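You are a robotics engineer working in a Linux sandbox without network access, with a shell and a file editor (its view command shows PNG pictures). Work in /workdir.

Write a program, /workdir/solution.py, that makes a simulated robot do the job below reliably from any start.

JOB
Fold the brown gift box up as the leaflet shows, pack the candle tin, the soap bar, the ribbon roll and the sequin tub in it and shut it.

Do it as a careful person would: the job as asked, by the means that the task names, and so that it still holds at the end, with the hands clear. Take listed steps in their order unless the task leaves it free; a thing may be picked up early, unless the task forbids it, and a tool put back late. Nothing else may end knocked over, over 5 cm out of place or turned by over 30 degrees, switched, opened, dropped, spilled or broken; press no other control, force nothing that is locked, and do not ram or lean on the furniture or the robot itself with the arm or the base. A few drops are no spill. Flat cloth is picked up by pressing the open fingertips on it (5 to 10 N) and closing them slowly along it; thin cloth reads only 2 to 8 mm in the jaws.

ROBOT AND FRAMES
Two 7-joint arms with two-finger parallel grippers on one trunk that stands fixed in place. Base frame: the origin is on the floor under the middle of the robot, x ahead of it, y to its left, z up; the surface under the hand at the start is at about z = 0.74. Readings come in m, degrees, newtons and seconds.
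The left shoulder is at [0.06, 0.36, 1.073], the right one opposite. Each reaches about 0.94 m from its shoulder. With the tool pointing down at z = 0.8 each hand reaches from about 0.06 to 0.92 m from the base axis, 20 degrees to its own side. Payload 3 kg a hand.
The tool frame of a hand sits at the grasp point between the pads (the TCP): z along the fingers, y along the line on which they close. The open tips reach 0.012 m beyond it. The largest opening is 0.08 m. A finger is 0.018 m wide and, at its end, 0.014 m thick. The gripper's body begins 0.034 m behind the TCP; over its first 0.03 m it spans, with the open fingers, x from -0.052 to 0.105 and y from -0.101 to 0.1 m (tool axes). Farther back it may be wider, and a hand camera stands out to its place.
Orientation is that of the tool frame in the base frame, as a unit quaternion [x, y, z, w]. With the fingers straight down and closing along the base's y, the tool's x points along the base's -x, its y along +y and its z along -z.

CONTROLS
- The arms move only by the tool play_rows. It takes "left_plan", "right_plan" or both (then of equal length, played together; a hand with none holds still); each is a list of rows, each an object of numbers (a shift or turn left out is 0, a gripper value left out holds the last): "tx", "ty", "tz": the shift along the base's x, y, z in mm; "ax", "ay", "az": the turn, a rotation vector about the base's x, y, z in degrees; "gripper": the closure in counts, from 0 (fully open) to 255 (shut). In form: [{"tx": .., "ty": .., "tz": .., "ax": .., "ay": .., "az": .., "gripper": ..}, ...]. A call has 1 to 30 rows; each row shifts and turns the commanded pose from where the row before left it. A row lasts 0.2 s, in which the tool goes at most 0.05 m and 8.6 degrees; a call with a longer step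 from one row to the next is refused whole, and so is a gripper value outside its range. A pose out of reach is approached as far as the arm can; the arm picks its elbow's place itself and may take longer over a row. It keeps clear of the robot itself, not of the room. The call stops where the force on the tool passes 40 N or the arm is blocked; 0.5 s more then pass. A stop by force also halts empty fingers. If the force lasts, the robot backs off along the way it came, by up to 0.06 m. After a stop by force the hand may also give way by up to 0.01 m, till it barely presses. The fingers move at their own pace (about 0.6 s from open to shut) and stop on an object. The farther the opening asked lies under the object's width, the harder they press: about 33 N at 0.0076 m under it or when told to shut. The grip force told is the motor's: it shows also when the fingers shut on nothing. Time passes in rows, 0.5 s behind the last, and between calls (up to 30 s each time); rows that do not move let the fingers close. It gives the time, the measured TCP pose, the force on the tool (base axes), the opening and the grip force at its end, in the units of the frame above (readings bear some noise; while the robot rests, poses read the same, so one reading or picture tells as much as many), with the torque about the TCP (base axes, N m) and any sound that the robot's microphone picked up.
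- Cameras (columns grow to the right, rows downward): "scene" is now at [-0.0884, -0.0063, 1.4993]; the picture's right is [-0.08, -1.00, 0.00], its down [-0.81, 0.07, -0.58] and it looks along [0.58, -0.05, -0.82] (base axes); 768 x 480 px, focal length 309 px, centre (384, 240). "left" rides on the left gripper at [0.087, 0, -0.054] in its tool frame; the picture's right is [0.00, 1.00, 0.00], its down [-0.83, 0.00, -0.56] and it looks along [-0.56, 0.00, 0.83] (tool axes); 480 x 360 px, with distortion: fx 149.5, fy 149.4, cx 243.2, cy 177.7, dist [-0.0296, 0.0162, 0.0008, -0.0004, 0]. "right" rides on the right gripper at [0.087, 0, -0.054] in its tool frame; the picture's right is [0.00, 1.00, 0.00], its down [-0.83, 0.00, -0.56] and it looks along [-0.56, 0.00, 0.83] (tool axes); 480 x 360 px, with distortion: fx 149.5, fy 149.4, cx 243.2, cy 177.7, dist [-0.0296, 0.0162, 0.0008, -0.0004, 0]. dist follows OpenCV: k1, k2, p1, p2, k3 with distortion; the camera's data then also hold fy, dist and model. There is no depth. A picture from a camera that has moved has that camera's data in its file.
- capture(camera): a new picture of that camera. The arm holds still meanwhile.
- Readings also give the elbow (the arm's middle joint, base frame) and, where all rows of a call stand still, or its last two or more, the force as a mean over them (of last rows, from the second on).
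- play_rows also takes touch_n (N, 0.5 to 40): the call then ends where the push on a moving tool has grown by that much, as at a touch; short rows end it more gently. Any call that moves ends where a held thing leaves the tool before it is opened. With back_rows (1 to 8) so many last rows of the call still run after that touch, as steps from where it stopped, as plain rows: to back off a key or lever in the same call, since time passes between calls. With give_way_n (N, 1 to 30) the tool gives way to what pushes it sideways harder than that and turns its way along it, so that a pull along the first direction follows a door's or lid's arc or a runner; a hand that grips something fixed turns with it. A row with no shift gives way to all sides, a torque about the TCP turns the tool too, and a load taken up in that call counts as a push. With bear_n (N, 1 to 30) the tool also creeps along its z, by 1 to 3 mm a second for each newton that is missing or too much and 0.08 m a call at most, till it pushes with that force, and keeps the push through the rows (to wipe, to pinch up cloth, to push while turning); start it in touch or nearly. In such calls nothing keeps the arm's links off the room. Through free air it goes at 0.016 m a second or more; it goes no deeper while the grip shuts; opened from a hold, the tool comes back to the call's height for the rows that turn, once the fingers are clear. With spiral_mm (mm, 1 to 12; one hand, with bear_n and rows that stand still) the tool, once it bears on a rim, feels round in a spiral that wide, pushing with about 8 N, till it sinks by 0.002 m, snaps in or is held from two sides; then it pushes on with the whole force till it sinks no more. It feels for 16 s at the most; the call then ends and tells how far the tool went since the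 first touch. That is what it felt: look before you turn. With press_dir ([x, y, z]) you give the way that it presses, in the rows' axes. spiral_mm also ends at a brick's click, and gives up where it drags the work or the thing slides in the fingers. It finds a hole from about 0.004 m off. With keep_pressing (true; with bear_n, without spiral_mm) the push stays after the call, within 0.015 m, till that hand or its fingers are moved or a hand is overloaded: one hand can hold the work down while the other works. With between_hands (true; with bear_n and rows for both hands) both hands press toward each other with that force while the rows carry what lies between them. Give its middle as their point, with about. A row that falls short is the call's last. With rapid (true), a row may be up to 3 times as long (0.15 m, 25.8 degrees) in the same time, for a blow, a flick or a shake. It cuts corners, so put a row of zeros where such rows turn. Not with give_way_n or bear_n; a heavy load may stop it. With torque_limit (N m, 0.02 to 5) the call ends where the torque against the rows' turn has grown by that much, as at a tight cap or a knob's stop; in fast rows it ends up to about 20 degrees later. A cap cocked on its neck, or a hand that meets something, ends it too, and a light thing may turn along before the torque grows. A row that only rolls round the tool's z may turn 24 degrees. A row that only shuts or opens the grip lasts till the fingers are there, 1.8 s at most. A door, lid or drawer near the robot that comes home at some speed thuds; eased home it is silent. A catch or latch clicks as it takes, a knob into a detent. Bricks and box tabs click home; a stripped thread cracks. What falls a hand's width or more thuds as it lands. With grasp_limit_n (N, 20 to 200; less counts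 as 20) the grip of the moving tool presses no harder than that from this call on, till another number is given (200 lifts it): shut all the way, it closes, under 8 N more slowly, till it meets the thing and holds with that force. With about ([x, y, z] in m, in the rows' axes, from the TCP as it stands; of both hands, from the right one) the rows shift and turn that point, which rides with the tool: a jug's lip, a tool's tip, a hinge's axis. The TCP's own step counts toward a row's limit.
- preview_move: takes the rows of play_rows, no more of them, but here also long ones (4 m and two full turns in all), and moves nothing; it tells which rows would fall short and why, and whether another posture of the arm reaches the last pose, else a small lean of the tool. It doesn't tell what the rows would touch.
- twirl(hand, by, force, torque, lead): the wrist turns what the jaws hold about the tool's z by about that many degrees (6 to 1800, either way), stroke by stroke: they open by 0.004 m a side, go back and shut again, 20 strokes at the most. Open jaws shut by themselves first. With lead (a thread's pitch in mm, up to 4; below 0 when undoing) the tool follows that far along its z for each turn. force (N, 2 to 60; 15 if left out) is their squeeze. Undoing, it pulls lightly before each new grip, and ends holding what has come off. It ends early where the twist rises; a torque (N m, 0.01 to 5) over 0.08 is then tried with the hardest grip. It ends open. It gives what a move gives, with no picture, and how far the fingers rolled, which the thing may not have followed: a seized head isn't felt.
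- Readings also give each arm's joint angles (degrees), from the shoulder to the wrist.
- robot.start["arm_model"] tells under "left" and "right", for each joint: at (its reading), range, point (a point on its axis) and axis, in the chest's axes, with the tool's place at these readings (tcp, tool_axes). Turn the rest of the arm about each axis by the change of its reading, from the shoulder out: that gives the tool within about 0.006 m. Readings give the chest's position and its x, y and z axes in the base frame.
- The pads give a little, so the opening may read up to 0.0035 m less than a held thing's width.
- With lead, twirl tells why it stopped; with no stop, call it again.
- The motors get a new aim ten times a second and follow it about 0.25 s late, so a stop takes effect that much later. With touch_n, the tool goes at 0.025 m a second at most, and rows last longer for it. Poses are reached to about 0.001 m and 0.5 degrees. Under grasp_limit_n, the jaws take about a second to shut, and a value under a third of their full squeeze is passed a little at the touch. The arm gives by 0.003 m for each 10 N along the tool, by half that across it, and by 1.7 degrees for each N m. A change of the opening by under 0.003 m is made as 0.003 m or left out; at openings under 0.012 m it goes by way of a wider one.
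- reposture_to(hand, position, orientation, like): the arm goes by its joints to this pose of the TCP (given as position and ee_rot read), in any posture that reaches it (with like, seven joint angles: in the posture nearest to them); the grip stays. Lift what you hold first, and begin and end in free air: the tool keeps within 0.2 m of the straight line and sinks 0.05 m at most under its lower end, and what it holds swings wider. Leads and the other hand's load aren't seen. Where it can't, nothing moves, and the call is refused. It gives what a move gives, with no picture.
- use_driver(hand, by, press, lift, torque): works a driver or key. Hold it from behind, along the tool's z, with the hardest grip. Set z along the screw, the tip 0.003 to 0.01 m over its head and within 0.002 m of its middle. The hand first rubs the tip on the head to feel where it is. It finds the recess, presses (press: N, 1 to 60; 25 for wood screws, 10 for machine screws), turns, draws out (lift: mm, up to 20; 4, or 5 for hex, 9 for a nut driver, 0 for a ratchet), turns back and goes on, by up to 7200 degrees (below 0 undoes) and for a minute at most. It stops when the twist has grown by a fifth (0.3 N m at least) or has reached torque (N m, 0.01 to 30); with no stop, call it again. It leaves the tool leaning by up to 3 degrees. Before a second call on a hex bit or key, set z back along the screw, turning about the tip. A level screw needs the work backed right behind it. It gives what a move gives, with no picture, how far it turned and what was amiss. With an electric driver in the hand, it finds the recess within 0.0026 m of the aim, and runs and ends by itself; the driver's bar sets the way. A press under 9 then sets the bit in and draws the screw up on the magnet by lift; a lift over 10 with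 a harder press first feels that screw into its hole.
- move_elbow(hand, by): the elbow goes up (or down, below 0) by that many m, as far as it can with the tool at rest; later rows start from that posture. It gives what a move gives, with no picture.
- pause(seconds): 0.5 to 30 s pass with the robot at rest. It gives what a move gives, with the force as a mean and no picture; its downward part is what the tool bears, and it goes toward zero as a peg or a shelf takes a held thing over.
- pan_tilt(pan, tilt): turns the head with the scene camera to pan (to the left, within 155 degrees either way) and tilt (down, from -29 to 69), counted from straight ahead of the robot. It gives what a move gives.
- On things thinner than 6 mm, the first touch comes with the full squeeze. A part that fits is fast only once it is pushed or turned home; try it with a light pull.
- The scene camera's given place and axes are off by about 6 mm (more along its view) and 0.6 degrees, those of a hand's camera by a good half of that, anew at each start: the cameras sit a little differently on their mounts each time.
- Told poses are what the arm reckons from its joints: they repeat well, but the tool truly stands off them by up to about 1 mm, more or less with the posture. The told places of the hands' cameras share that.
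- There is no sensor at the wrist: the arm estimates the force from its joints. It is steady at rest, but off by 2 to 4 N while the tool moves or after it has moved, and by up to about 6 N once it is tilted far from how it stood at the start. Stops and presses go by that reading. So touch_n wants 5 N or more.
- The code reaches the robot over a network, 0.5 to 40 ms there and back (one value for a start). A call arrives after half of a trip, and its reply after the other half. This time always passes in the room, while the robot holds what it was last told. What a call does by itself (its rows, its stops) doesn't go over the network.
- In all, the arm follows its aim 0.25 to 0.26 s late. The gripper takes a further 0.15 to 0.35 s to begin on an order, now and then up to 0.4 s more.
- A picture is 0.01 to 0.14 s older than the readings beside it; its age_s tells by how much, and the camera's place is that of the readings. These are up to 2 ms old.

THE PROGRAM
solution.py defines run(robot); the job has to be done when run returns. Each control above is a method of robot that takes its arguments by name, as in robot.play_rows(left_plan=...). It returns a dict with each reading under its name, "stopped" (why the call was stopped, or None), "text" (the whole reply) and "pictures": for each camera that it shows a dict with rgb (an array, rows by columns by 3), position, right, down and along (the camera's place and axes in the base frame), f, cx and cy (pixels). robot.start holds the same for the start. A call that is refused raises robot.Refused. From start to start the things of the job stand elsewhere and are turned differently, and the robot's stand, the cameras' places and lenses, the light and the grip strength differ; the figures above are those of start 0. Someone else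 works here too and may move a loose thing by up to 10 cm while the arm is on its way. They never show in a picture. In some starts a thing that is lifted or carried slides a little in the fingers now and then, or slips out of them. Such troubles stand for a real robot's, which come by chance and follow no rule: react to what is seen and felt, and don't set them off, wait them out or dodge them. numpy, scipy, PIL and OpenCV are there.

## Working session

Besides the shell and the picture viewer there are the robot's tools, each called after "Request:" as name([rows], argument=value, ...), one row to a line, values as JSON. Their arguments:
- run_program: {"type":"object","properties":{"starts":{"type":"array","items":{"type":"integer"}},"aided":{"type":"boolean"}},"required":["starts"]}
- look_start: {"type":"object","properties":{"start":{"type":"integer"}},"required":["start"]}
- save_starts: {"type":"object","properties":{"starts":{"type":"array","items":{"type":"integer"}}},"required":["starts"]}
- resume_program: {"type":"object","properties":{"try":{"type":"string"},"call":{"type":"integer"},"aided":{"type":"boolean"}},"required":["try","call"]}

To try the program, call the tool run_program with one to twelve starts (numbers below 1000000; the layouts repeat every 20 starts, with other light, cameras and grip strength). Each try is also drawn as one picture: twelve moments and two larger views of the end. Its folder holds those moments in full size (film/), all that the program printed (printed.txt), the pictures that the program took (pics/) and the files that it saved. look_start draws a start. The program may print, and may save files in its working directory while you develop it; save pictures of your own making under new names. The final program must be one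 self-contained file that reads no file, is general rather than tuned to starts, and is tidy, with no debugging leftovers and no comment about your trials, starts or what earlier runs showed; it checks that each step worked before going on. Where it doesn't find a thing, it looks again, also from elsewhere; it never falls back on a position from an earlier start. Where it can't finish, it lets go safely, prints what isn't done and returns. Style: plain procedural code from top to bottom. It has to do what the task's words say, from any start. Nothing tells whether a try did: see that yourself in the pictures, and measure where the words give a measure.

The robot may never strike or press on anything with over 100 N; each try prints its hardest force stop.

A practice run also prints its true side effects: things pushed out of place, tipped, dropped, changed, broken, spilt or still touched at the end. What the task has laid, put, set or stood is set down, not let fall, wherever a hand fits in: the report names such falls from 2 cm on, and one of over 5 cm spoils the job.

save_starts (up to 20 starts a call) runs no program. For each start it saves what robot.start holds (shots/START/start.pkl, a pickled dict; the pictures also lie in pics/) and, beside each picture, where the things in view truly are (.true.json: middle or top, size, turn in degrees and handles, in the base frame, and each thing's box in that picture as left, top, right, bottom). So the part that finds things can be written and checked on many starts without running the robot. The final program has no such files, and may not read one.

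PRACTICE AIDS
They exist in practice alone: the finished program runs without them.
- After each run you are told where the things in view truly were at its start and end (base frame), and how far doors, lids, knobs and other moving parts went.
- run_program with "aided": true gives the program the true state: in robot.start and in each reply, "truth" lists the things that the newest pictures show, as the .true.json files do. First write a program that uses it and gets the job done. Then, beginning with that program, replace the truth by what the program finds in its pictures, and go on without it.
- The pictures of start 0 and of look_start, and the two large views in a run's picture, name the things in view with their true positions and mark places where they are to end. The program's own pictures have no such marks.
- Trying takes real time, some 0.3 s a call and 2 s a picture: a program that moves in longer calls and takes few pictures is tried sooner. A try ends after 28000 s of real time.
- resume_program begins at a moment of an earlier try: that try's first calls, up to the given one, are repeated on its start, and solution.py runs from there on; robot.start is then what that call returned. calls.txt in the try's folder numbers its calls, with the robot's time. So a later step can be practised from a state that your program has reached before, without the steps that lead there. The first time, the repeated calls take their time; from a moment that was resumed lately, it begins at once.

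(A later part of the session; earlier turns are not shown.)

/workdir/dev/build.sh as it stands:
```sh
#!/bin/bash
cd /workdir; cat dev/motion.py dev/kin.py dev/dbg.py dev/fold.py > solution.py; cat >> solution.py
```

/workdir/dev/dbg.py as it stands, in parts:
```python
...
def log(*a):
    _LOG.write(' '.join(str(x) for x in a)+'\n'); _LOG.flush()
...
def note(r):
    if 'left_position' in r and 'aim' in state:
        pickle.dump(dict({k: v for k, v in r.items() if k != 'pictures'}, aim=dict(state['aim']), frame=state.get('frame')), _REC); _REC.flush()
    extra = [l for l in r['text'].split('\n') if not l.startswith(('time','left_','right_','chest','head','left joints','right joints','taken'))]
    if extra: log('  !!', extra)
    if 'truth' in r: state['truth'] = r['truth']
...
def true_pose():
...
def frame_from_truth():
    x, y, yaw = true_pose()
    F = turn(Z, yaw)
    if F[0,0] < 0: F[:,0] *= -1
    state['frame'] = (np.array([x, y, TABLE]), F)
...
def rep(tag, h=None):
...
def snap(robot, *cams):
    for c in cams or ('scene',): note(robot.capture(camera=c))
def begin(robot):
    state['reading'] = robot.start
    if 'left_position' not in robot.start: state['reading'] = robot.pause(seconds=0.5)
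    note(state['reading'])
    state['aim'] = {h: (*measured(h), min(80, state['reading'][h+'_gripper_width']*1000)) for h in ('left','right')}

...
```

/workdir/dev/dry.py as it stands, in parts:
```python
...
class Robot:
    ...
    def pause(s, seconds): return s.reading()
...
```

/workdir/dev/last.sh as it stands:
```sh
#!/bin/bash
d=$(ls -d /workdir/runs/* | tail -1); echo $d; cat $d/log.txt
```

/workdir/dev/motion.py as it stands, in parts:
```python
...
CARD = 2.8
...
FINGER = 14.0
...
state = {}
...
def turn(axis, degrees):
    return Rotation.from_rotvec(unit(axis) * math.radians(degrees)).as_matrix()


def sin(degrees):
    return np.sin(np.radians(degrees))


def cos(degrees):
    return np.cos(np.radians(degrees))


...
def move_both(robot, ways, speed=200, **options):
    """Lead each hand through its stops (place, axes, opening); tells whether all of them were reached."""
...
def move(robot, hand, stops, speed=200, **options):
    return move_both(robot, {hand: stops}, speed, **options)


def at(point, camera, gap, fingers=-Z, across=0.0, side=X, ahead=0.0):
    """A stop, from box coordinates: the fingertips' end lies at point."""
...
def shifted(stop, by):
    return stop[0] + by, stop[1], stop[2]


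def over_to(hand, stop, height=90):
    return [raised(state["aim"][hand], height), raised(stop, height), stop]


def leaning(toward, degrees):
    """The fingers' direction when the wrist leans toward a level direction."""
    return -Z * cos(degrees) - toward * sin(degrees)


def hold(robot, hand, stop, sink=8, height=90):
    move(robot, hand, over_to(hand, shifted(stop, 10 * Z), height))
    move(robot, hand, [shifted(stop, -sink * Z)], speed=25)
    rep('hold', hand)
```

```bash
cd /workdir; dev/last.sh
```

```text
/workdir/runs/018_start8
hold t=6.1 l [ 0.4 69.1 14.6] F[-2.7  3.6  7. ] w=80.0  | box [ 0.6 -0.6  1. ] -1 0
turned t=7.0 l [ 1.8 68.9 14.5] F[1.2 1.5 7.8] w=79.7  | box [-1.3 -1.6  1. ] 0 0
back t=7.9 l [ 0.9 69.  14.5] F[-3.9  0.3  8.9] w=80.0  | box [-2.3 -1.6  1. ] -1 0
dragged t=9.5 l [-35.5  88.8  14.7] F[ 2.  -0.3  9.7] w=80.0  | box [-27.6  10.9   1. ] -1 0
up t=10.6 l [-38.   89.8  31.8] F[-0.1 -0.6 -0.2] w=80.0  | box [-28.6  10.9   2. ] -1 0
hold t=13.7 l [-29.9  68.8  14.4] F[-8.3  6.8 27.3] w=80.0  | box [ 0.9 -1.1  1. ] -1 0
edge t=17.7 r [161.  -71.1  13.3] F[13.4 -1.3  1.4] w=0.0  | box [ 0.3 -0.6  1. ] -1 0 CLR 26 6.3 5.7
lifted t=19.4 r [157.4 -72.5  29. ] F[11.4 -5.7 -2. ] w=0.0 Rs=17 | box [-0.7 -1.6  1. ] -1 0 CLR 24 6.4 5.7
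rest t=20.5 r [169.2 -69.5  29. ] F[-1.  -0.8  1.6] w=0.0 Rs=2 | box [-0.7 -1.6  1. ] -1 0 CLR 27 6.4 5.7
edge t=22.5 r [160.4 -70.2  13.3] F[12.  -0.6  3.5] w=0.0 Rs=2 | box [-0.7 -1.6  1. ] -1 0 CLR 25 6.3 5.7
lifted t=24.2 r [156.2 -70.5  28.5] F[ 7.4 -1.3 -2.6] w=0.0 Rs=19 | box [-0.7 -1.6  1. ] -1 0 CLR 22 6.4 5.7
lifted t=25.7 r [148.8 -70.6  44.1] F[ 5.5 -0.4  0. ] w=0.0 Rs=39 | box [-0.7 -1.6  1. ] -1 0 CLR 22 6.4 5.7
lifted t=27.2 r [136.3 -70.8  55.2] F[ 3.1  0.  -1.8] w=0.0 Rs=59 | box [-0.7 -1.6  1. ] -1 0 CLR 25 6.4 5.7
bent t=28.2 r [129.4 -71.2  56.3] F[6.2 0.1 3.1] w=0.0 Rs=68 | box [-0.7 -1.6  1. ] -1 0 CLR 36 6.4 5.7
bent t=29.1 r [114.7 -71.4  55.4] F[6.  1.3 0. ] w=0.0 Rs=84 | box [-0.7 -1.6  1. ] -1 0
bent t=30.0 r [103.7 -71.8  55. ] F[ 4.8 -0.2  2.5] w=0.0 Rs=99 | box [-0.7 -1.6  1. ] -1 0
bent t=31.0 r [ 93.4 -71.7  51.7] F[ 3.  -0.9  6.1] w=0.0 Rs=114 | box [-0.7 -1.6  1. ] -2 0
bent t=31.9 r [ 84.3 -71.8  44.8] F[ 2.5 -0.6  5. ] w=0.0 Rs=130 | box [-0.7 -1.6  1. ] -2 0 CLR 39 8.18 8.10
bent t=32.8 r [ 79.3 -71.6  39.9] F[ 1.5  0.8 11.3] w=0.0 Rbe=-6 Rfe=-6 Rs=138 | box [-0.7 -1.6  1. ] -2 0 CLR 35 8.18 8.10
bent t=33.8 r [ 75.2 -71.7  34.6] F[-0.2  0.5 22.6] w=0.0 Rbe=-20 Rfe=-20 Rs=145 | box [-0.7 -1.6  1. ] -2 0 CLR 32 8.18 8.10
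done t=36.0 r [117.4 -72.2  89.1] F[ 1.   0.2 -0.5] w=0.0 Rbe=-8 Rfe=-8 Rs=75 | box [-0.7 -1.6  1. ] -1 0 CLR 34 8.18 8.10
hold t=41.0 l [31.2 69.1 14.3] F[-6.9  6.7 23.8] w=80.0 Rbe=-8 Rfe=-8 Rs=75 | box [ 0.9 -0.7  1. ] -1 0
edge t=44.9 r [-159.3  -71.7    9.2] F[-8.2 -3.4  2.4] w=0.0 Rbe=-8 Rs=75 | box [ 2.3 -0.5  1. ] -1 0 LIM 11 r4
lifted t=46.6 r [-155.6  -71.7   25.8] F[-4.4 -2.4 -4.3] w=0.0 Ls=17 Rbe=-8 Rs=75 | box [ 3.3 -1.5  1. ] -1 0
rest t=47.5 r [-169.9  -70.    28.7] F[-0.4 -1.1  0.4] w=0.0 Rbe=-8 Rs=75 | box [ 3.3 -1.5  1. ] -1 0
edge t=49.5 r [-158.   -69.9    9.6] F[-3.9 -1.4  0.6] w=0.0 Rbe=-8 Rs=75 | box [ 3.3 -1.5  1. ] -1 0
lifted t=51.2 r [-155.6  -70.7   26.5] F[-3.1 -0.9 -4.1] w=0.0 Ls=15 Rbe=-8 Rs=75 | box [ 3.3 -1.5  1. ] -1 0
lifted t=52.8 r [-147.8  -69.8   43.7] F[ 1.2 -1.   0.2] w=0.0 Rbe=-8 Rs=75 | box [ 4.3 -1.4  1. ] -1 0
lifted t=54.3 r [-136.3  -70.9   54.9] F[-0.7 -0.4  0.2] w=0.0 Rbe=-8 Rs=75 | box [ 4.3 -1.4  1. ] -1 0
bent t=55.2 r [-127.7  -70.7   52. ] F[ 1.  -0.3 -0.7] w=0.0 Rbe=-8 Rs=75 | box [ 4.3 -1.4  1. ] -1 0
bent t=56.1 r [-114.   -71.6   53.8] F[-1.2 -1.1  0. ] w=0.0 Rbe=-8 Rs=75 | box [ 4.3 -1.4  1. ] -1 0
bent t=57.1 r [-103.4  -72.    52.6] F[-0.6 -0.4 -1. ] w=0.0 Rbe=-8 Rs=75 | box [ 4.3 -1.4  1. ] -1 0
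bent t=58.0 r [-93.1 -72.   48.2] F[-1.  -0.7 -0.1] w=0.0 Rbe=-8 Rs=75 | box [ 4.3 -1.4  1. ] -1 0
bent t=58.9 r [-84.4 -72.5  42. ] F[-0.2 -0.8 -0.3] w=0.0 Rbe=-8 Rs=75 | box [ 4.3 -1.4  1. ] -1 0
bent t=59.9 r [-77.2 -72.4  33.6] F[ 0.2 -0.3 -0.1] w=0.0 Rbe=-8 Rs=75 | box [ 4.3 -1.4  1. ] -1 0 CLR 36 8.18 8.3
bent t=60.8 r [-72.8 -72.1  24.2] F[-0.4 -1.6  0.5] w=0.0 Rbe=-8 Rs=75 | box [ 4.3 -1.4  1. ] -1 0 CLR 33 8.18 8.3
done t=62.9 r [-118.8  -72.1   89.1] F[ 0.4  0.  -1.5] w=0.0 Rbe=-8 Rs=75 | box [ 4.3 -1.4  1. ] -1 0 CLR 36 8.18 8.3 LIM 12 r4
  !! ['stops so far: 1, the hardest at 40 N', 'stopped in row 11 (left hand): the force on the tool passed its limit at 40 N (the readings are from after the stop); the commanded pose is now the measured one']
ear 90 t=70.4 r [  66.  -124.    46.7] F[-0.2 -0.2  0.3] w=0.0 Rbe=-8 Rfe=12 Rs=79 | box [-27.   27.9   1. ] -9 0 CLR 20 8.18 8.19
  !! ['stops so far: 1, the hardest at 40 N']
ear bent t=72.4 r [ 68.8 -57.5  47.3] F[-0.8 -3.4  7. ] w=0.0 Rbe=-8 Rfe=25 Rs=88 | box [-30.4  60.9   1. ] -4 0 CLR 3 8.18 8.19
  !! ['stops so far: 1, the hardest at 40 N']
ear done t=74.1 r [  59.3 -102.7   89.4] F[ 0.4 -1.6  0.1] w=0.0 Rbe=-8 Rfe=13 Rs=75 | box [-35.4  58.8   1. ] -6 0 CLR 4 8.18 8.19
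  !! ['stops so far: 1, the hardest at 40 N']
  !! ['stops so far: 1, the hardest at 40 N']
ear 90 t=79.1 r [-56.7 -97.3  44.7] F[-0.3 -1.7  0.3] w=0.0 Rbe=-8 Rfe=13 Rs=75 | box [-34.4  58.8   1. ] -6 0
  !! ['stops so far: 1, the hardest at 40 N']
ear bent t=80.6 r [-66.7 -56.3  44.3] F[ 1.1 -2.1  0.4] w=0.0 Rbe=-8 Rfe=13 Rs=75 | box [-34.4  58.8   1. ] -6 0 CLR 10 8.18 8.3
  !! ['stops so far: 1, the hardest at 40 N']
ear done t=82.5 r [ -58.3 -102.6   89.6] F[ 0.7 -0.3 -1.3] w=0.0 Rbe=-8 Rfe=13 Rs=75 | box [-34.4  58.8   1. ] -6 0 CLR 18 8.18 8.3
  !! ['stops so far: 1, the hardest at 40 N']
end t=84.0 Rbe=-8 Rfe=13 Rs=75 | box [-34.3  57.8   1. ] -6 0
```

View /workdir/runs/018_start8/film.png

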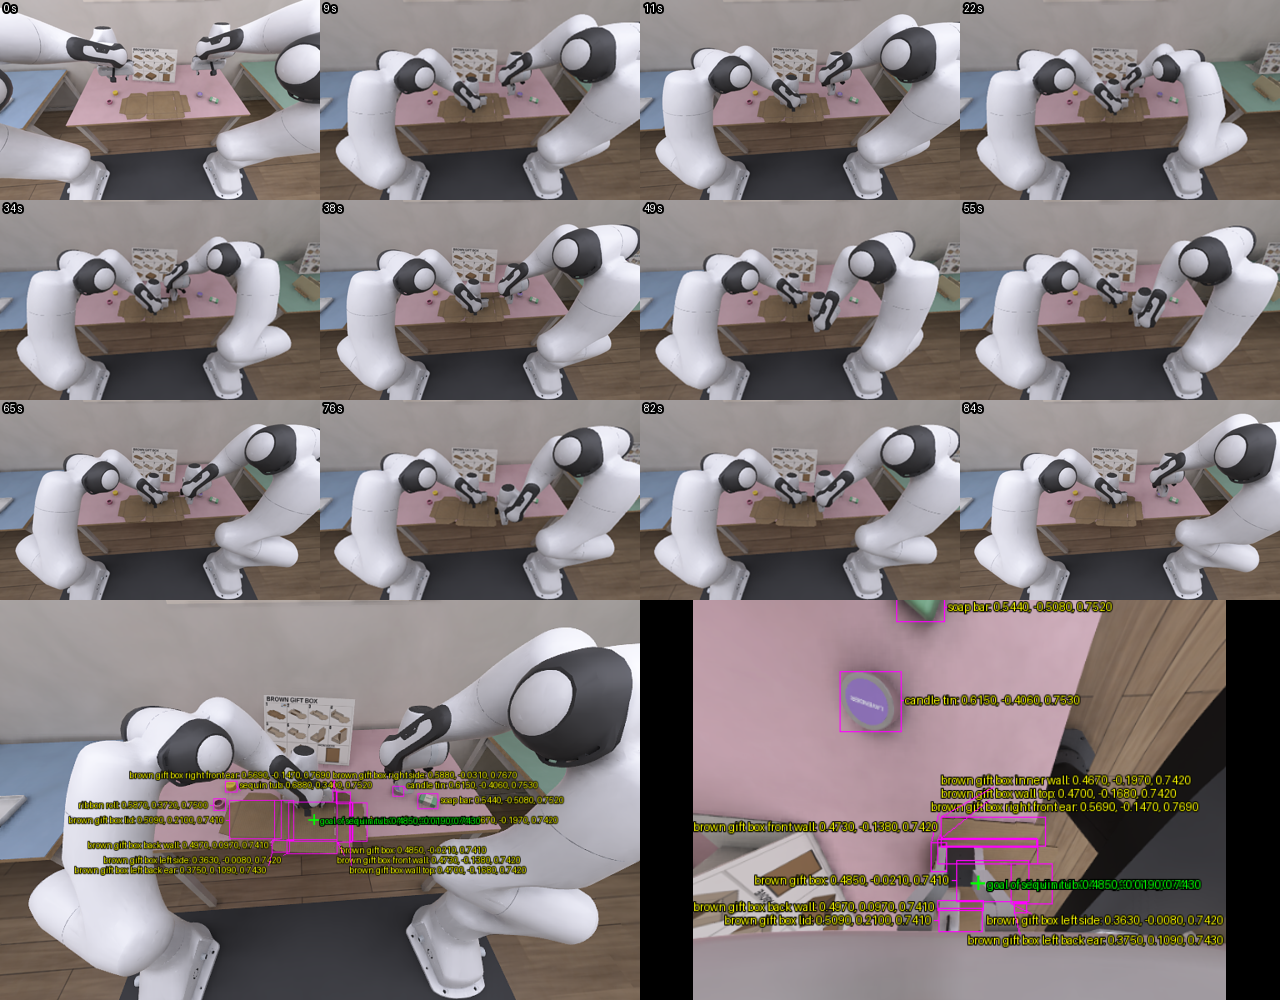

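```bash
cd /workdir; cat > /tmp/r.py <<'E'

def run(robot):
    begin(robot); frame_from_truth()
    A, B = 'left', 'right'
    move_both(robot, {A: [at((-30,380,150), -X, 0)], B: [at((-30,150,120), -Y, 80, leaning(-Y,15))]})
    snap(robot, 'left')
    st = at((-30,205,CARD), -Y, 80, leaning(-Y,15), ahead=9)
    hold(robot, B, st, sink=10); log(state['reading']['right_torque'])
    move(robot, B, [shifted(st, 1*Z)], speed=30)
    try:
        move(robot, B, [state['aim'][B]]*10, bear_n=22, give_way_n=2, keep_pressing=True); rep('bear', B); log(state['reading']['right_torque'])
    except robot.Refused as e:
        log('refused', e); hold(robot, B, st, sink=10)
    hinge = np.array([-30,317.2,0]); out = Y; L = 45.5; hand = A
    def corner(reach, height, angle=0):
        fingers = -Z + np.interp(angle, (20, 90), (0.03, -0.15)) * out
        return at(hinge + reach * out + height * Z, -X, 0, fingers, -FINGER, out)
    move(robot, hand, over_to(hand, corner(L + 6, 10)))
    snap(robot, 'left')
    for top in (20, 60):
        move(robot, hand, [corner(L + 6, -2), corner(L - 6, -2)], speed=25); rep('edge', hand)
        move(robot, hand, [corner(L * cos(a) - np.interp(a, (20, 60), (6, 2)), L * sin(a) - 2, a) for a in range(0, top + 1, 4)]); rep('lifted', hand)
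        if top < 50:
            move(robot, hand, [corner(L + 6, L * sin(top) - 2)], speed=60); rep('rest', hand)
    rep('holder', B); log(state['reading']['right_torque'])
    arc = lambda a: corner(35 * cos(a) + 1.4 * sin(a), 35 * sin(a) + 1.4 * (1 - cos(a)), a)
    def cycle(a, wait=0):
        move(robot, hand, [arc(u) for u in np.linspace(70, a, 6)], speed=50); rep(f'bent{a}', hand)
        if wait: state['reading'] = robot.pause(seconds=wait); note(state['reading']); rep('held', hand)
        move(robot, hand, [arc(u) for u in np.linspace(a, 50, 6)], speed=60); rep(f'  rest', hand)
    cycle(135); cycle(135); cycle(135); cycle(135, 15)
    for a in (145, 155, 165, 175):
        cycle(a)
    rep('holder', B)
E
dev/build.sh < /tmp/r.py; python3 dev/dry.py 8
```

```text
== start 8
edge  CLR 19 8.18 8.19
lifted  CLR 18 8.10 8.19
rest  CLR 25 8.10 8.19
edge  CLR 19 8.18 8.19
lifted  CLR 15 8.10 8.20
bent135  CLR -23 8.10 8.20
  rest  CLR -23 8.10 8.20
bent135  CLR -23 8.10 8.20
  rest  CLR -23 8.10 8.20
bent135  CLR -23 8.10 8.20
  rest  CLR -23 8.10 8.20
bent135  CLR -23 8.10 8.20
  rest  CLR -23 8.10 8.20
bent145  CLR -29 8.10 8.20
  rest  CLR -29 8.10 8.20
bent155  CLR -34 8.10 8.20
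  rest  CLR -34 8.10 8.20
bent165  CLR -35 8.10 8.20
  rest  CLR -35 8.10 8.20
bent175  CLR -40 8.10 8.19
  rest  CLR -40 8.10 8.19
```

Request:
run_program(starts=[8], aided=true)

```text
start 8: the program ran to its end; ended at 73 s after 30 calls; force stops 3, the hardest at 54 N; side effects: fair box lid is still touched; picture: runs/019_start8/film.png
truly, at the start (base frame, m): brown gift box middle [0.542, -0.087, 0.741], turned -1.0 degrees; candle tin middle [0.615, -0.406, 0.753], turned -20.0 degrees; brown gift box inside top [0.542, -0.085, 0.743], turned -1.0 degrees; soap bar middle [0.544, -0.508, 0.752], turned -123.0 degrees; ribbon roll middle [0.587, 0.372, 0.75], turned 12.0 degrees; sequin tub middle [0.688, 0.34, 0.752], turned -95.0 degrees; brown gift box lid flap middle [0.548, 0.253, 0.741], turned to 0.0 degrees (shut 90.0, open 0.0); brown gift box lid middle [0.546, 0.144, 0.741], turned to 0.0 degrees (shut 90.0, open 0.0); brown gift box inner wall middle [0.54, -0.264, 0.741], turned to -0.0 degrees (shut 90.0, open 0.0); brown gift box left lid wing middle [0.433, 0.15, 0.741], turned to 0.0 degrees (shut 90.0, open 0.0); brown gift box wall top middle [0.54, -0.235, 0.741], turned to -0.0 degrees (shut 90.0, open 0.0); brown gift box front wall middle [0.541, -0.205, 0.741], turned to -0.0 degrees (shut 90.0, open 0.0); brown gift box right lid wing middle [0.659, 0.146, 0.741], turned to 0.0 degrees (shut 90.0, open 0.0); brown gift box back wall middle [0.544, 0.031, 0.741], turned to -0.0 degrees (shut 90.0, open 0.0); brown gift box left front ear middle [0.418, -0.202, 0.741], turned to -0.0 degrees (shut 90.0, open 0.0); brown gift box right front ear middle [0.664, -0.206, 0.741], turned to -0.0 degrees (shut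 90.0, open 0.0)
truly, at the end (base frame, m): brown gift box middle [0.557, -0.142, 0.742], turned 0.0 degrees; candle tin middle [0.615, -0.406, 0.753], turned -20.0 degrees; brown gift box inside top [0.557, -0.141, 0.743], turned 0.0 degrees; soap bar middle [0.544, -0.508, 0.752], turned -123.0 degrees; ribbon roll middle [0.587, 0.372, 0.75], turned 12.0 degrees; sequin tub middle [0.688, 0.34, 0.752], turned -95.0 degrees; brown gift box lid middle [0.559, 0.089, 0.741], turned to 0.0 degrees (shut 90.0, open 0.0); brown gift box left lid wing middle [0.446, 0.093, 0.742], turned to 0.1 degrees (shut 90.0, open 0.0); brown gift box lid flap middle [0.559, 0.185, 0.761], turned to 62.8 degrees (shut 90.0, open 0.0); brown gift box back wall middle [0.558, -0.024, 0.742], turned to -0.0 degrees (shut 90.0, open 0.0); brown gift box right lid wing middle [0.671, 0.092, 0.742], turned to 0.1 degrees (shut 90.0, open 0.0); brown gift box left back ear middle [0.435, -0.024, 0.742], turned to 0.0 degrees (shut 90.0, open 0.0); brown gift box right back ear middle [0.681, -0.025, 0.742], turned to 0.0 degrees (shut 90.0, open 0.0); brown gift box left side middle [0.434, -0.141, 0.742], turned to 0.0 degrees (shut 90.0, open 0.0); brown gift box right side middle [0.68, -0.143, 0.742], turned to 0.0 degrees (shut 90.0, open 0.0); brown gift box front wall middle [0.557, -0.261, 0.742], turned to -0.0 degrees (shut 90.0, open 0.0)
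truly, parts that move: brown gift box lid flap turns from 90 (shut) to 0 (open) degrees: 0 at the start, 0 to 107.1 on the way, 62.8 at the end; brown gift box lid turns from 90 (shut) to 0 (open) degrees: 0 at the start, 0 to 0.1 on the way, 0 at the end; brown gift box inner wall turns from 90 (shut) to 0 (open) degrees: -0 at the start, -0 to -0 on the way, -0 at the end; brown gift box left lid wing turns from 90 (shut) to 0 (open) degrees: 0 at the start, 0 to 0.1 on the way, 0.1 at the end; brown gift box wall top turns from 90 (shut) to 0 (open) degrees: -0 at the start, -0 to -0 on the way, -0 at the end; brown gift box front wall turns from 90 (shut) to 0 (open) degrees: -0 at the start, -0 to -0 on the way, -0 at the end; brown gift box right lid wing turns from 90 (shut) to 0 (open) degrees: 0 at the start, 0 to 0.1 on the way, 0.1 at the end; brown gift box back wall turns from 90 (shut) to 0 (open) degrees: -0 at the start, -0.1 to -0 on the way, -0 at the end
```

```bash
cd /workdir; dev/last.sh
```

```text
/workdir/runs/019_start8
hold t=6.1 r [-29.3 210.7  17.1] F[-5.1 -5.1 21.8] w=80.0  | box [ 0.6 -0.6  2. ] -1 0
[-0.19, 0.28, 0.2]
bear t=9.5 r [-28.3 212.7  17.3] F[-0.1 -5.  22.6] w=80.0  | box [0.6 1.4 2. ] -1 0
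[-0.21, 0.32, 0.25]
edge t=12.8 l [-30.3 376.3  12.2] F[-2.  17.   5.3] w=0.0  | box [0.6 1.4 2. ] -1 0 CLR 16 8.18 8.19
lifted t=14.6 l [-30.3 372.8  25.3] F[-1.4 15.3 -0.5] w=0.0 flap=17 | box [0.6 0.4 2. ] -1 0 CLR 15 8.10 8.19
rest t=15.5 l [-30.5 381.4  25.9] F[-0.8 -0.4 -2.3] w=0.0  | box [0.6 0.4 2. ] -1 0 CLR 23 8.10 8.19
edge t=17.4 l [-30.6 375.6  12. ] F[-5.9 13.3  7.7] w=0.0  | box [0.6 0.4 2. ] -1 0 CLR 17 8.18 8.19
lifted t=21.2 l [-30.3 353.9  49. ] F[-3.5  5.9  2.7] w=0.0 flap=62 | box [0.6 0.4 2. ] -1 0 CLR 13 8.10 8.20
holder t=21.2 r [-28.3 211.9  17.1] F[ 0.1 -6.6 20.5] w=80.0 flap=62 | box [0.6 0.4 2. ] -1 0
[-0.23, 0.17, 0.19]
bent135 t=22.9 l [-26.6 319.8  42.6] F[-3.2 33.6 10.2] w=0.0 flap=107 | box [ 2.7 -4.6  2. ] -1 0 CLR -24 8.10 8.20
  rest t=24.6 l [-30.2 355.5  39.1] F[-1.5 -0.1 -0.6] w=0.0 flap=57 | box [ 2.6 -0.6  2. ] -1 0 CLR -15 8.10 8.20
bent135 t=26.6 l [-27.4 320.3  43. ] F[-4.8 33.8  8.6] w=0.0 flap=106 | box [ 3.7 -4.5  2. ] -1 0 CLR -23 8.10 8.20
  rest t=28.5 l [-29.8 354.8  39.8] F[-0.6  2.5  1.1] w=0.0 flap=59 | box [ 2.6 -0.6  2. ] -1 0 CLR -14 8.10 8.20
bent135 t=30.4 l [-27.2 319.8  42.3] F[-3.7 35.2  7.1] w=0.0 flap=107 | box [ 4.7 -4.5  2. ] -1 0 CLR -22 8.10 8.20
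  rest t=32.1 l [-30.  355.   39.6] F[-2.6  3.4 -0.1] w=0.0 flap=59 | box [ 3.6 -0.5  2. ] -1 0 CLR -14 8.10 8.20
bent135 t=34.1 l [-27.4 319.9  42.9] F[-5.9 33.9  6.9] w=0.0 flap=106 | box [ 4.7 -5.5  2. ] -1 0 CLR -22 8.10 8.20
held t=49.6 l [-27.2 319.5  42.7] F[-6.2 33.6  6.6] w=0.0 flap=107 | box [ 4.7 -5.5  2. ] -1 0
  rest t=51.3 l [-29.5 355.1  39.8] F[-0.6  1.7 -1.5] w=0.0 flap=62 | box [ 3.6 -0.5  2. ] -1 0 CLR -13 8.10 8.20
  !! ['stops so far: 1, the hardest at 51 N', 'stopped in row 7 (left hand): the force on the tool passed its limit at 51 N (the readings are from after the stop) (hand on the other arm); the commanded pose is now the measured one']
bent145 t=53.4 l [-26.5 321.4  42.7] F[-0.6  2.7  1.1] w=0.0 flap=77 | box [  8.  -21.5   2. ] -1 0 CLR -29 8.10 8.20
  !! ['stops so far: 1, the hardest at 51 N']
  rest t=55.3 l [-29.3 353.6  39.3] F[-0.   1.9 -0.6] w=0.0 flap=63 | box [ 10.1 -28.4   2. ] -1 0 CLR -22 8.10 8.20
  !! ['stops so far: 2, the hardest at 54 N', 'stopped in row 11 (left hand): the force on the tool passed its limit at 54 N (the readings are from after the stop) (hand on the other arm); the commanded pose is now the measured one']
bent155 t=58.1 l [-24.8 307.   40.1] F[-0.6  0.6 -0.8] w=0.0 flap=67 | box [ 12.4 -43.4   1. ] 0 0 CLR -24 8.10 8.20
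  !! ['stops so far: 2, the hardest at 54 N']
  rest t=60.9 l [-30.5 356.5  39.3] F[-1.   0.9  1.5] w=0.0 flap=63 | box [ 12.4 -44.4   2. ] 0 0 CLR -12 8.10 8.19
  !! ['stops so far: 3, the hardest at 54 N', 'stopped in row 12 (left hand): the force on the tool passed its limit at 45 N (the readings are from after the stop) (hand on the other arm); the commanded pose is now the measured one']
bent165 t=64.1 l [-25.6 303.   33.9] F[-0.2  3.  -0.4] w=0.0 flap=63 | box [ 14.5 -51.4   2. ] 0 0 CLR -15 8.10 8.19
  !! ['stops so far: 3, the hardest at 54 N']
  rest t=67.0 l [-29.7 356.7  38.5] F[-0.7 -0.1 -0.7] w=0.0 flap=63 | box [ 14.5 -52.4   2. ] 0 0 CLR -6 8.10 8.19
  !! ['stops so far: 3, the hardest at 54 N']
bent175 t=70.0 l [-26.2 302.6  24.8] F[ 0.1 20.8 15.6] w=0.0 flap=63 | box [ 15.6 -55.3   2. ] 0 0 CLR -9 8.10 8.19
  !! ['stops so far: 3, the hardest at 54 N']
  rest t=72.9 l [-30.2 356.2  38.8] F[-1.2  1.4 -0.2] w=0.0 flap=63 | box [ 15.6 -55.3   2. ] 0 0 CLR -4 8.10 8.19
holder t=72.9 r [-18.2 189.9  18.3] F[-0.   0.5 -0.2] w=80.0 flap=63 | box [ 15.6 -55.3   2. ] 0 0
```

```bash
cd /workdir; sed -i 's/at((-30,205,CARD), -Y, 80, leaning(-Y,15)/at((-30,172,CARD), -Y, 80, leaning(-Y,20)/; s/(0.03, -0.15)/(0.03, -0.25)/; s/cycle(135); cycle(135); cycle(135); cycle(135, 15)/cycle(140); cycle(140,3); cycle(140,6); cycle(140, 15); cycle(140,30)/; s/(145, 155, 165, 175)/(150, 160, 170, 178)/' /tmp/r.py; dev/build.sh < /tmp/r.py; python3 dev/dry.py 8 | tail -4
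```

```text
bent170  CLR 8 8.10 8.19
  rest  CLR 8 8.10 8.19
bent178  CLR 7 8.10 8.19
  rest  CLR 7 8.10 8.19
```

Request:
run_program(starts=[8], aided=true)

```text
start 8: the program ran to its end; ended at 117 s after 35 calls; force stops 0; side effects: fair box lid is still touched; picture: runs/020_start8/film.png
truly, at the start (base frame, m): brown gift box middle [0.542, -0.087, 0.741], turned -1.0 degrees; candle tin middle [0.615, -0.406, 0.753], turned -20.0 degrees; brown gift box inside top [0.542, -0.085, 0.743], turned -1.0 degrees; soap bar middle [0.544, -0.508, 0.752], turned -123.0 degrees; ribbon roll middle [0.587, 0.372, 0.75], turned 12.0 degrees; sequin tub middle [0.688, 0.34, 0.752], turned -95.0 degrees; brown gift box lid flap middle [0.548, 0.253, 0.741], turned to 0.0 degrees (shut 90.0, open 0.0); brown gift box lid middle [0.546, 0.144, 0.741], turned to 0.0 degrees (shut 90.0, open 0.0); brown gift box inner wall middle [0.54, -0.264, 0.741], turned to -0.0 degrees (shut 90.0, open 0.0); brown gift box left lid wing middle [0.433, 0.15, 0.741], turned to 0.0 degrees (shut 90.0, open 0.0); brown gift box wall top middle [0.54, -0.235, 0.741], turned to -0.0 degrees (shut 90.0, open 0.0); brown gift box front wall middle [0.541, -0.205, 0.741], turned to -0.0 degrees (shut 90.0, open 0.0); brown gift box right lid wing middle [0.659, 0.146, 0.741], turned to 0.0 degrees (shut 90.0, open 0.0); brown gift box back wall middle [0.544, 0.031, 0.741], turned to -0.0 degrees (shut 90.0, open 0.0); brown gift box left front ear middle [0.418, -0.202, 0.741], turned to -0.0 degrees (shut 90.0, open 0.0); brown gift box right front ear middle [0.664, -0.206, 0.741], turned to -0.0 degrees (shut 90.0, open 0.0)
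truly, at the end (base frame, m): brown gift box middle [0.544, -0.085, 0.742], turned -1.0 degrees; candle tin middle [0.615, -0.406, 0.753], turned -20.0 degrees; brown gift box inside top [0.544, -0.083, 0.743], turned -1.0 degrees; soap bar middle [0.544, -0.508, 0.752], turned -123.0 degrees; ribbon roll middle [0.587, 0.372, 0.75], turned 12.0 degrees; sequin tub middle [0.688, 0.34, 0.752], turned -95.0 degrees; brown gift box lid flap middle [0.549, 0.231, 0.764], turned to 96.0 degrees (shut 90.0, open 0.0); brown gift box lid middle [0.548, 0.147, 0.741], turned to 0.0 degrees (shut 90.0, open 0.0); brown gift box back wall middle [0.546, 0.034, 0.741], turned to -0.0 degrees (shut 90.0, open 0.0); brown gift box left lid wing middle [0.435, 0.152, 0.742], turned to 0.1 degrees (shut 90.0, open 0.0); brown gift box left back ear middle [0.423, 0.035, 0.742], turned to -0.0 degrees (shut 90.0, open 0.0); brown gift box right lid wing middle [0.661, 0.148, 0.742], turned to 0.0 degrees (shut 90.0, open 0.0); brown gift box right back ear middle [0.669, 0.031, 0.742], turned to -0.0 degrees (shut 90.0, open 0.0); brown gift box left side middle [0.421, -0.083, 0.742], turned to 0.0 degrees (shut 90.0, open 0.0); brown gift box right side middle [0.667, -0.087, 0.742], turned to -0.0 degrees (shut 90.0, open 0.0); brown gift box front wall middle [0.542, -0.203, 0.742], turned to 0.0 degrees (shut 90.0, open 0.0)
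truly, parts that move: brown gift box lid flap turns from 90 (shut) to 0 (open) degrees: 0 at the start, 0 to 172 on the way, 96 at the end; brown gift box lid turns from 90 (shut) to 0 (open) degrees: 0 at the start, 0 to 0 on the way, 0 at the end; brown gift box inner wall turns from 90 (shut) to 0 (open) degrees: -0 at the start, -0 to -0 on the way, -0 at the end; brown gift box left lid wing turns from 90 (shut) to 0 (open) degrees: 0 at the start, 0 to 0.1 on the way, 0.1 at the end; brown gift box wall top turns from 90 (shut) to 0 (open) degrees: -0 at the start, -0 to -0 on the way, -0 at the end; brown gift box front wall turns from 90 (shut) to 0 (open) degrees: -0 at the start, -0 to -0 on the way, 0 at the end; brown gift box right lid wing turns from 90 (shut) to 0 (open) degrees: 0 at the start, 0 to 0 on the way, 0 at the end; brown gift box back wall turns from 90 (shut) to 0 (open) degrees: -0 at the start, -0 to -0 on the way, -0 at the end
```

```bash
cd /workdir; dev/last.sh
```

```text
/workdir/runs/020_start8
hold t=6.1 r [-29.3 176.3  17.4] F[-6.  -3.8 22.2] w=80.0  | box [ 0.6 -0.6  2. ] -1 0
[-0.24, 0.23, 0.14]
bear t=9.5 r [-28.1 179.1  17.4] F[-0.3 -5.5 20.7] w=80.0  | box [0.6 2.4 2. ] -1 0
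[-0.23, 0.12, -0.04]
edge t=12.8 l [-30.6 376.9  12.1] F[-4.2 19.3  6. ] w=0.0  | box [0.6 2.4 2. ] -1 0
lifted t=14.6 l [-30.6 373.5  25.7] F[-1.8 18.1  0.7] w=0.0 flap=18 | box [1.6 1.4 2. ] -1 0
rest t=15.5 l [-30.7 382.3  26.6] F[-0.6 -1.  -1.8] w=0.0 flap=2 | box [1.6 1.4 2. ] -1 0
edge t=17.4 l [-30.8 376.7  12.2] F[-5.7 16.2  7.1] w=0.0 flap=2 | box [1.6 1.4 2. ] -1 0
lifted t=21.2 l [-30.5 354.2  47.7] F[-3.2  5.4  1.9] w=0.0 flap=63 | box [1.6 1.4 2. ] -1 0
holder t=21.2 r [-28.  178.6  17.4] F[-0.2 -6.5 20.6] w=80.0 flap=63 | box [1.6 1.4 2. ] -1 0
[-0.19, 0.13, 0.0]
bent140 t=22.9 l [-29.8 308.7  34.2] F[-0.9  4.1  0.4] w=0.0 flap=139 | box [1.6 1.4 2. ] -1 0 CLR 19 8.10 8.19
  rest t=24.6 l [-29.8 355.9  38.7] F[-2.2 -0.1 -0.5] w=0.0 flap=70 | box [1.6 1.4 2. ] -1 0 CLR 19 8.10 8.19
bent140 t=26.6 l [-30.1 308.9  33.8] F[-2.5  3.9  1.2] w=0.0 flap=139 | box [1.6 1.4 2. ] -1 0 CLR 18 8.10 8.19
held t=30.1 l [-30.1 308.6  33.6] F[-2.1  3.5  1.2] w=0.0 flap=140 | box [1.6 1.4 2. ] -1 0
  rest t=32.0 l [-29.9 355.6  38.6] F[-1.9  2.4  0.6] w=0.0 flap=80 | box [1.6 1.4 2. ] -1 0 CLR 19 8.10 8.19
bent140 t=33.9 l [-29.5 308.3  33.6] F[-2.3  3.6  0.5] w=0.0 flap=141 | box [1.6 1.4 2. ] -1 0 CLR 19 8.10 8.19
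held t=40.4 l [-29.4 308.2  33.6] F[-2.1  3.2  0.4] w=0.0 flap=140 | box [1.6 1.4 2. ] -1 0
  rest t=42.2 l [-29.4 355.4  38.3] F[ 0.2  2.7 -0.6] w=0.0 flap=83 | box [1.6 1.4 2. ] -1 0 CLR 18 8.10 8.19
bent140 t=44.1 l [-29.7 308.7  34. ] F[-0.9  5.8  1.3] w=0.0 flap=140 | box [1.6 1.4 2. ] -1 0 CLR 18 8.10 8.19
held t=59.6 l [-29.7 308.5  33.8] F[-0.5  5.5  1.7] w=0.0 flap=140 | box [1.6 1.4 2. ] -1 0
  rest t=61.4 l [-29.7 355.6  38.9] F[-0.5  0.1 -0.2] w=0.0 flap=83 | box [1.6 1.4 2. ] -1 0 CLR 17 8.10 8.19
bent140 t=63.3 l [-29.2 308.9  33.8] F[-1.8  2.8  2.6] w=0.0 flap=140 | box [1.6 1.4 2. ] -1 0 CLR 18 8.10 8.19
held t=93.8 l [-29.4 308.9  33.8] F[-0.5  2.4  2.9] w=0.0 flap=140 | box [1.6 1.4 2. ] -1 0
  rest t=95.6 l [-29.3 356.1  38.8] F[-1.1  0.3 -0.3] w=0.0 flap=83 | box [1.6 1.4 2. ] -1 0 CLR 17 8.10 8.19
bent150 t=97.5 l [-29.8 304.9  29.1] F[-0.3  2.8  1.7] w=0.0 flap=150 | box [1.6 1.4 2. ] -1 0 CLR 12 8.10 8.19
  rest t=99.8 l [-29.2 356.1  38.8] F[ 0.6  2.5 -0.1] w=0.0 flap=85 | box [1.6 1.4 2. ] -1 0 CLR 12 8.10 8.19
bent160 t=102.8 l [-29.6 302.6  23.3] F[0.5 4.5 1.3] w=0.0 flap=159 | box [1.6 1.4 2. ] -1 0 CLR 8 8.10 8.19
  rest t=105.3 l [-29.1 356.5  37.9] F[-0.4  0.8 -1. ] w=0.0 flap=89 | box [1.6 1.4 2. ] -1 0 CLR 8 8.10 8.19
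bent170 t=108.3 l [-29.3 301.   19. ] F[0.3 3.8 4.4] w=0.0 flap=168 | box [1.6 1.4 2. ] -1 0 CLR 5 8.10 8.19
  rest t=111.0 l [-29.4 356.3  38.3] F[-1.3  0.6 -1.7] w=0.0 flap=92 | box [1.6 1.4 2. ] -1 0 CLR 5 8.10 8.19
bent178 t=113.9 l [-29.4 300.9  17.6] F[-3.2  6.8 15.3] w=0.0 flap=172 | box [1.6 1.4 2. ] -1 0 CLR 4 8.10 8.19
  rest t=116.7 l [-30.1 356.5  37.7] F[-0.9 -1.1  0. ] w=0.0 flap=96 | box [1.6 1.4 2. ] -1 0 CLR 5 8.10 8.19
holder t=116.7 r [-28.  179.1  17.4] F[-0.3 -4.4 20.1] w=80.0 flap=96 | box [1.6 1.4 2. ] -1 0
```

```bash
cd /workdir; cat > /tmp/r.py <<'E'

def run(robot):
    begin(robot); frame_from_truth()
    A, B = 'left', 'right'
    move_both(robot, {A: [at((0,250,150), -X, 0)], B: [at((0,-100,150), -X, 0)]})
    snap(robot)
    for gap, sink, speed in ((0,3,20),(0,6,20),(0,10,20),(0,6,60),(80,6,20)):
        snap(robot); frame_from_truth()
        hold(robot, B, at((0,30,CARD), -X, gap), sink=sink, height=30)
        for p in ((30,30),(30,55),(0,55),(0,30)):
            move(robot, B, [at((*p,CARD-sink), -X, gap)], speed=speed); rep(f'drag {gap} {sink} {speed}', B)
    move(robot, B, [at((0,30,20), -X, 0)])
    snap(robot); frame_from_truth()
    hold(robot, B, at((0,0,CARD), -X, 0), sink=6, height=30)
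    hold(robot, A, at((0,230,CARD), -X, 0), sink=6, height=30)
    for a in (-5,-10,-5,0):
        R = turn(Z,a)
        move_both(robot, {A: [at(R@(0,230,CARD-6), R@-X, 0)], B: [at((0,0,CARD-6), R@-X, 0)]}, speed=30); rep(f'rot {a}', A); log(true_pose())
E
dev/build.sh < /tmp/r.py; python3 dev/dry.py 8 | tail -4
```

```text
rot -5  CLR 26 8.18 8.18
rot -10  CLR 26 8.18 8.18
rot -5  CLR 26 8.18 8.18
rot 0  CLR 26 8.18 8.18
```

Request:
run_program(starts=[8], aided=true)

```text
start 8: the program ran to its end; ended at 64 s after 47 calls; force stops 2, the hardest at 40 N; side effects: fair box is still touched; fair box lid is still touched; picture: runs/021_start8/film.png
truly, at the start (base frame, m): brown gift box middle [0.542, -0.087, 0.741], turned -1.0 degrees; candle tin middle [0.615, -0.406, 0.753], turned -20.0 degrees; brown gift box inside top [0.542, -0.085, 0.743], turned -1.0 degrees; soap bar middle [0.544, -0.508, 0.752], turned -123.0 degrees; ribbon roll middle [0.587, 0.372, 0.75], turned 12.0 degrees; sequin tub middle [0.688, 0.34, 0.752], turned -95.0 degrees; brown gift box lid flap middle [0.548, 0.253, 0.741], turned to 0.0 degrees (shut 90.0, open 0.0); brown gift box lid middle [0.546, 0.144, 0.741], turned to 0.0 degrees (shut 90.0, open 0.0); brown gift box inner wall middle [0.54, -0.264, 0.741], turned to -0.0 degrees (shut 90.0, open 0.0); brown gift box left lid wing middle [0.433, 0.15, 0.741], turned to 0.0 degrees (shut 90.0, open 0.0); brown gift box wall top middle [0.54, -0.235, 0.741], turned to -0.0 degrees (shut 90.0, open 0.0); brown gift box front wall middle [0.541, -0.205, 0.741], turned to -0.0 degrees (shut 90.0, open 0.0); brown gift box right lid wing middle [0.659, 0.146, 0.741], turned to 0.0 degrees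 (shut 90.0, open 0.0); brown gift box back wall middle [0.544, 0.031, 0.741], turned to -0.0 degrees (shut 90.0, open 0.0); brown gift box left front ear middle [0.418, -0.202, 0.741], turned to -0.0 degrees (shut 90.0, open 0.0); brown gift box right front ear middle [0.664, -0.206, 0.741], turned to -0.0 degrees (shut 90.0, open 0.0)
truly, at the end (base frame, m): brown gift box middle [0.551, -0.08, 0.741], turned -2.0 degrees; candle tin middle [0.615, -0.406, 0.753], turned -20.0 degrees; brown gift box inside top [0.551, -0.079, 0.743], turned -2.0 degrees; soap bar middle [0.544, -0.508, 0.752], turned -123.0 degrees; ribbon roll middle [0.587, 0.372, 0.75], turned 12.0 degrees; sequin tub middle [0.688, 0.34, 0.752], turned -95.0 degrees; brown gift box lid middle [0.559, 0.151, 0.741], turned to 0.0 degrees (shut 90.0, open 0.0); brown gift box back wall middle [0.555, 0.038, 0.741], turned to -0.0 degrees (shut 90.0, open 0.0); brown gift box right lid wing middle [0.671, 0.151, 0.742], turned to 0.0 degrees (shut 90.0, open 0.0); brown gift box lid flap middle [0.562, 0.259, 0.742], turned to 0.0 degrees (shut 90.0, open 0.0); brown gift box left lid wing middle [0.446, 0.158, 0.742], turned to 0.1 degrees (shut 90.0, open 0.0); brown gift box front wall middle [0.547, -0.199, 0.742], turned to 0.0 degrees (shut 90.0, open 0.0); brown gift box left side middle [0.428, -0.076, 0.742], turned to 0.1 degrees (shut 90.0, open 0.0); brown gift box right side middle [0.674, -0.084, 0.742], turned to 0.0 degrees (shut 90.0, open 0.0); brown gift box wall top middle [0.546, -0.228, 0.742], turned to -0.0 degrees (shut 90.0, open 0.0); brown gift box right back ear middle [0.678, 0.033, 0.742], turned to 0.1 degrees (shut 90.0, open 0.0)
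truly, parts that move: brown gift box lid flap turns from 90 (shut) to 0 (open) degrees: 0 at the start, 0 to 0 on the way, 0 at the end; brown gift box lid turns from 90 (shut) to 0 (open) degrees: 0 at the start, 0 to 0 on the way, 0 at the end; brown gift box inner wall turns from 90 (shut) to 0 (open) degrees: -0 at the start, -0 to -0 on the way, -0 at the end; brown gift box left lid wing turns from 90 (shut) to 0 (open) degrees: 0 at the start, 0 to 0.1 on the way, 0.1 at the end; brown gift box wall top turns from 90 (shut) to 0 (open) degrees: -0 at the start, -0 to -0 on the way, -0 at the end; brown gift box front wall turns from 90 (shut) to 0 (open) degrees: -0 at the start, -0 to -0 on the way, 0 at the end; brown gift box right lid wing turns from 90 (shut) to 0 (open) degrees: 0 at the start, 0 to 0 on the way, 0 at the end; brown gift box back wall turns from 90 (shut) to 0 (open) degrees: -0 at the start, -0 to -0 on the way, -0 at the end
```

```bash
cd /workdir; dev/last.sh
```

```text
/workdir/runs/021_start8
hold t=4.9 r [-0.7 30.1 15.7] F[-3.3 -2.3 10.3] w=0.0  | box [ 0.6 -0.6  1. ] -1 0
drag 0 3 20 t=7.0 r [28.5 31.  15.7] F[-4.7 -1.2  9.9] w=0.0  | box [26.6  0.8  1. ] 0 0
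drag 0 3 20 t=9.0 r [30.6 53.8 15.9] F[ 0.9 -6.1  9.9] w=0.0  | box [29.3 18.9  1. ] 0 0
drag 0 3 20 t=11.1 r [ 2.1 55.1 15.6] F[ 2.6 -1.6  8. ] w=0.0  | box [ 3.3 20.5  1. ] -1 0
drag 0 3 20 t=13.0 r [-0.3 32.5 15.7] F[-0.3  3.   9.5] w=0.0  | box [0.6 0.4 1. ] -1 0
hold t=15.5 r [-0.8 29.5 15.7] F[-4.1 -3.6 14. ] w=0.0  | box [-0.4 -0.7  1. ] -1 0
drag 0 6 20 t=17.7 r [28.6 31.7 15.7] F[-6.  -0.2 15.4] w=0.0  | box [27.5  1.8  1. ] 0 0
drag 0 6 20 t=19.6 r [31.3 54.2 15.7] F[-0.1 -8.4 14.7] w=0.0  | box [31.2 21.8  1. ] 0 0
drag 0 6 20 t=21.7 r [ 3.7 55.7 15.6] F[ 4.5 -3.  13.7] w=0.0  | box [ 4.1 24.4  1. ] -1 0
drag 0 6 20 t=23.7 r [ 0.2 34.  15.6] F[-0.9  5.5 12.1] w=0.0  | box [0.5 3.3 1. ] -1 0
hold t=26.2 r [ 0.3 30.7 15.5] F[-6.9 -4.3 26.4] w=0.0  | box [ 0.5 -1.5  1. ] -1 0
  !! ['stops so far: 1, the hardest at 40 N', 'stopped in row 8 (right hand): the force on the tool passed its limit at 40 N (the readings are from after the stop); the commanded pose is now the measured one']
drag 0 10 20 t=28.4 r [24.8 32.9 15.8] F[-1.8  0.4 -0.4] w=9.9  | box [24.5  0.   1. ] 0 0
  !! ['stops so far: 1, the hardest at 40 N']
drag 0 10 20 t=30.3 r [32.7 52.6 15.6] F[ -2.8 -11.4  24.6] w=0.0  | box [32.2 18.2  1. ] 0 0
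  !! ['stops so far: 1, the hardest at 40 N']
drag 0 10 20 t=32.5 r [ 7.3 55.8 15.5] F[ 8.4 -3.6 21.5] w=0.0  | box [ 7.1 21.7  1. ] -1 0
  !! ['stops so far: 1, the hardest at 40 N']
drag 0 10 20 t=34.4 r [ 1.8 36.4 15.3] F[-1.4  8.7 22.1] w=0.0  | box [1.4 3.6 1. ] -1 0
  !! ['stops so far: 1, the hardest at 40 N']
  !! ['stops so far: 1, the hardest at 40 N']
hold t=36.9 r [ 1.1 29.7 15.5] F[-5.8 -4.1 15.6] w=0.0  | box [-0.4 -1.8  1. ] -1 0
  !! ['stops so far: 1, the hardest at 40 N']
drag 0 6 60 t=38.0 r [29.5 31.7 15.6] F[-6.1  0.3 17.8] w=0.0  | box [26.6 -0.3  1. ] 0 0
  !! ['stops so far: 1, the hardest at 40 N']
drag 0 6 60 t=39.1 r [33.2 52.  15.6] F[ 0.  -7.1 17.5] w=0.0  | box [31.3 16.7  1. ] 0 0
  !! ['stops so far: 1, the hardest at 40 N']
drag 0 6 60 t=40.3 r [ 4.9 54.9 15.5] F[ 4.8 -2.8 12.3] w=0.0  | box [ 3.3 19.3  1. ] -1 0
  !! ['stops so far: 1, the hardest at 40 N']
drag 0 6 60 t=41.4 r [ 1.8 34.5 15.7] F[-2.4  6.2 13.7] w=0.0  | box [0.6 0.2 1. ] -1 0
  !! ['stops so far: 1, the hardest at 40 N']
  !! ['stops so far: 1, the hardest at 40 N']
hold t=44.4 r [ 0.8 29.6 15.7] F[-5.1 -4.7 17.4] w=80.0  | box [-0.4 -1.6  1. ] -1 0
  !! ['stops so far: 1, the hardest at 40 N']
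drag 80 6 20 t=46.5 r [29.4 31.1 15.5] F[-6.4 -0.3 12.9] w=80.0  | box [25.6 -0.2  2. ] -1 0
  !! ['stops so far: 1, the hardest at 40 N']
drag 80 6 20 t=48.5 r [33.  53.1 15.5] F[-0.8 -7.  16.8] w=80.0  | box [29.4 11.9  1. ] -1 0
  !! ['stops so far: 1, the hardest at 40 N']
drag 80 6 20 t=50.6 r [ 5.5 54.9 15.5] F[ 5.8 -1.1 12.6] w=80.0  | box [ 5.4 12.5  1. ] -1 0
  !! ['stops so far: 1, the hardest at 40 N']
drag 80 6 20 t=52.5 r [ 2.1 33.2 15.7] F[-0.4  4.5 14.7] w=80.0  | box [ 2.6 -1.5  1. ] -1 0
  !! ['stops so far: 1, the hardest at 40 N']
  !! ['stops so far: 1, the hardest at 40 N']
  !! ['stops so far: 1, the hardest at 40 N']
hold t=56.4 r [ 0.7 -0.3 15.7] F[-6.6 -4.2 16.7] w=0.0  | box [0.7 0.4 1. ] -1 0
  !! ['stops so far: 1, the hardest at 40 N']
  !! ['stops so far: 1, the hardest at 40 N']
hold t=59.5 l [ -0.1 229.3  14.7] F[-5.2  3.4 14.3] w=0.0  | box [0.7 0.4 1. ] -1 0 CLR 26 8.18 8.18
  !! ['stops so far: 1, the hardest at 40 N']
rot -5 t=60.8 l [ 18.  228.1  14.6] F[-9.8  4.3 15.4] w=0.0  | box [3.7 0.5 1. ] -4 0 CLR 26 8.18 8.18
[552.9 -81.   -3.8]
  !! ['stops so far: 2, the hardest at 40 N', 'stopped in row 3 (left hand): the force on the tool passed its limit at 40 N (the readings are from after the stop); the commanded pose is now the measured one']
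rot -10 t=61.8 l [ 23.6 227.2  14.9] F[-1.   1.8 -0.1] w=7.7  | box [3.7 0.5 2. ] -5 0 CLR 26 8.18 8.18
[553.4 -81.1  -4.5]
  !! ['stops so far: 2, the hardest at 40 N']
rot -5 t=62.8 l [ 23.5 227.5  14.5] F[ 2.  -1.5 11.8] w=0.0  | box [3.7 0.5 1. ] -5 0 CLR 25 8.18 8.18
[553.4 -81.1  -4.5]
  !! ['stops so far: 2, the hardest at 40 N']
rot 0 t=64.1 l [  5.3 230.1  14.5] F[ 6.7  2.8 10.1] w=0.0  | box [1.7 1.4 1. ] -2 0 CLR 26 8.18 8.18
[550.8 -80.2  -1.9]
```

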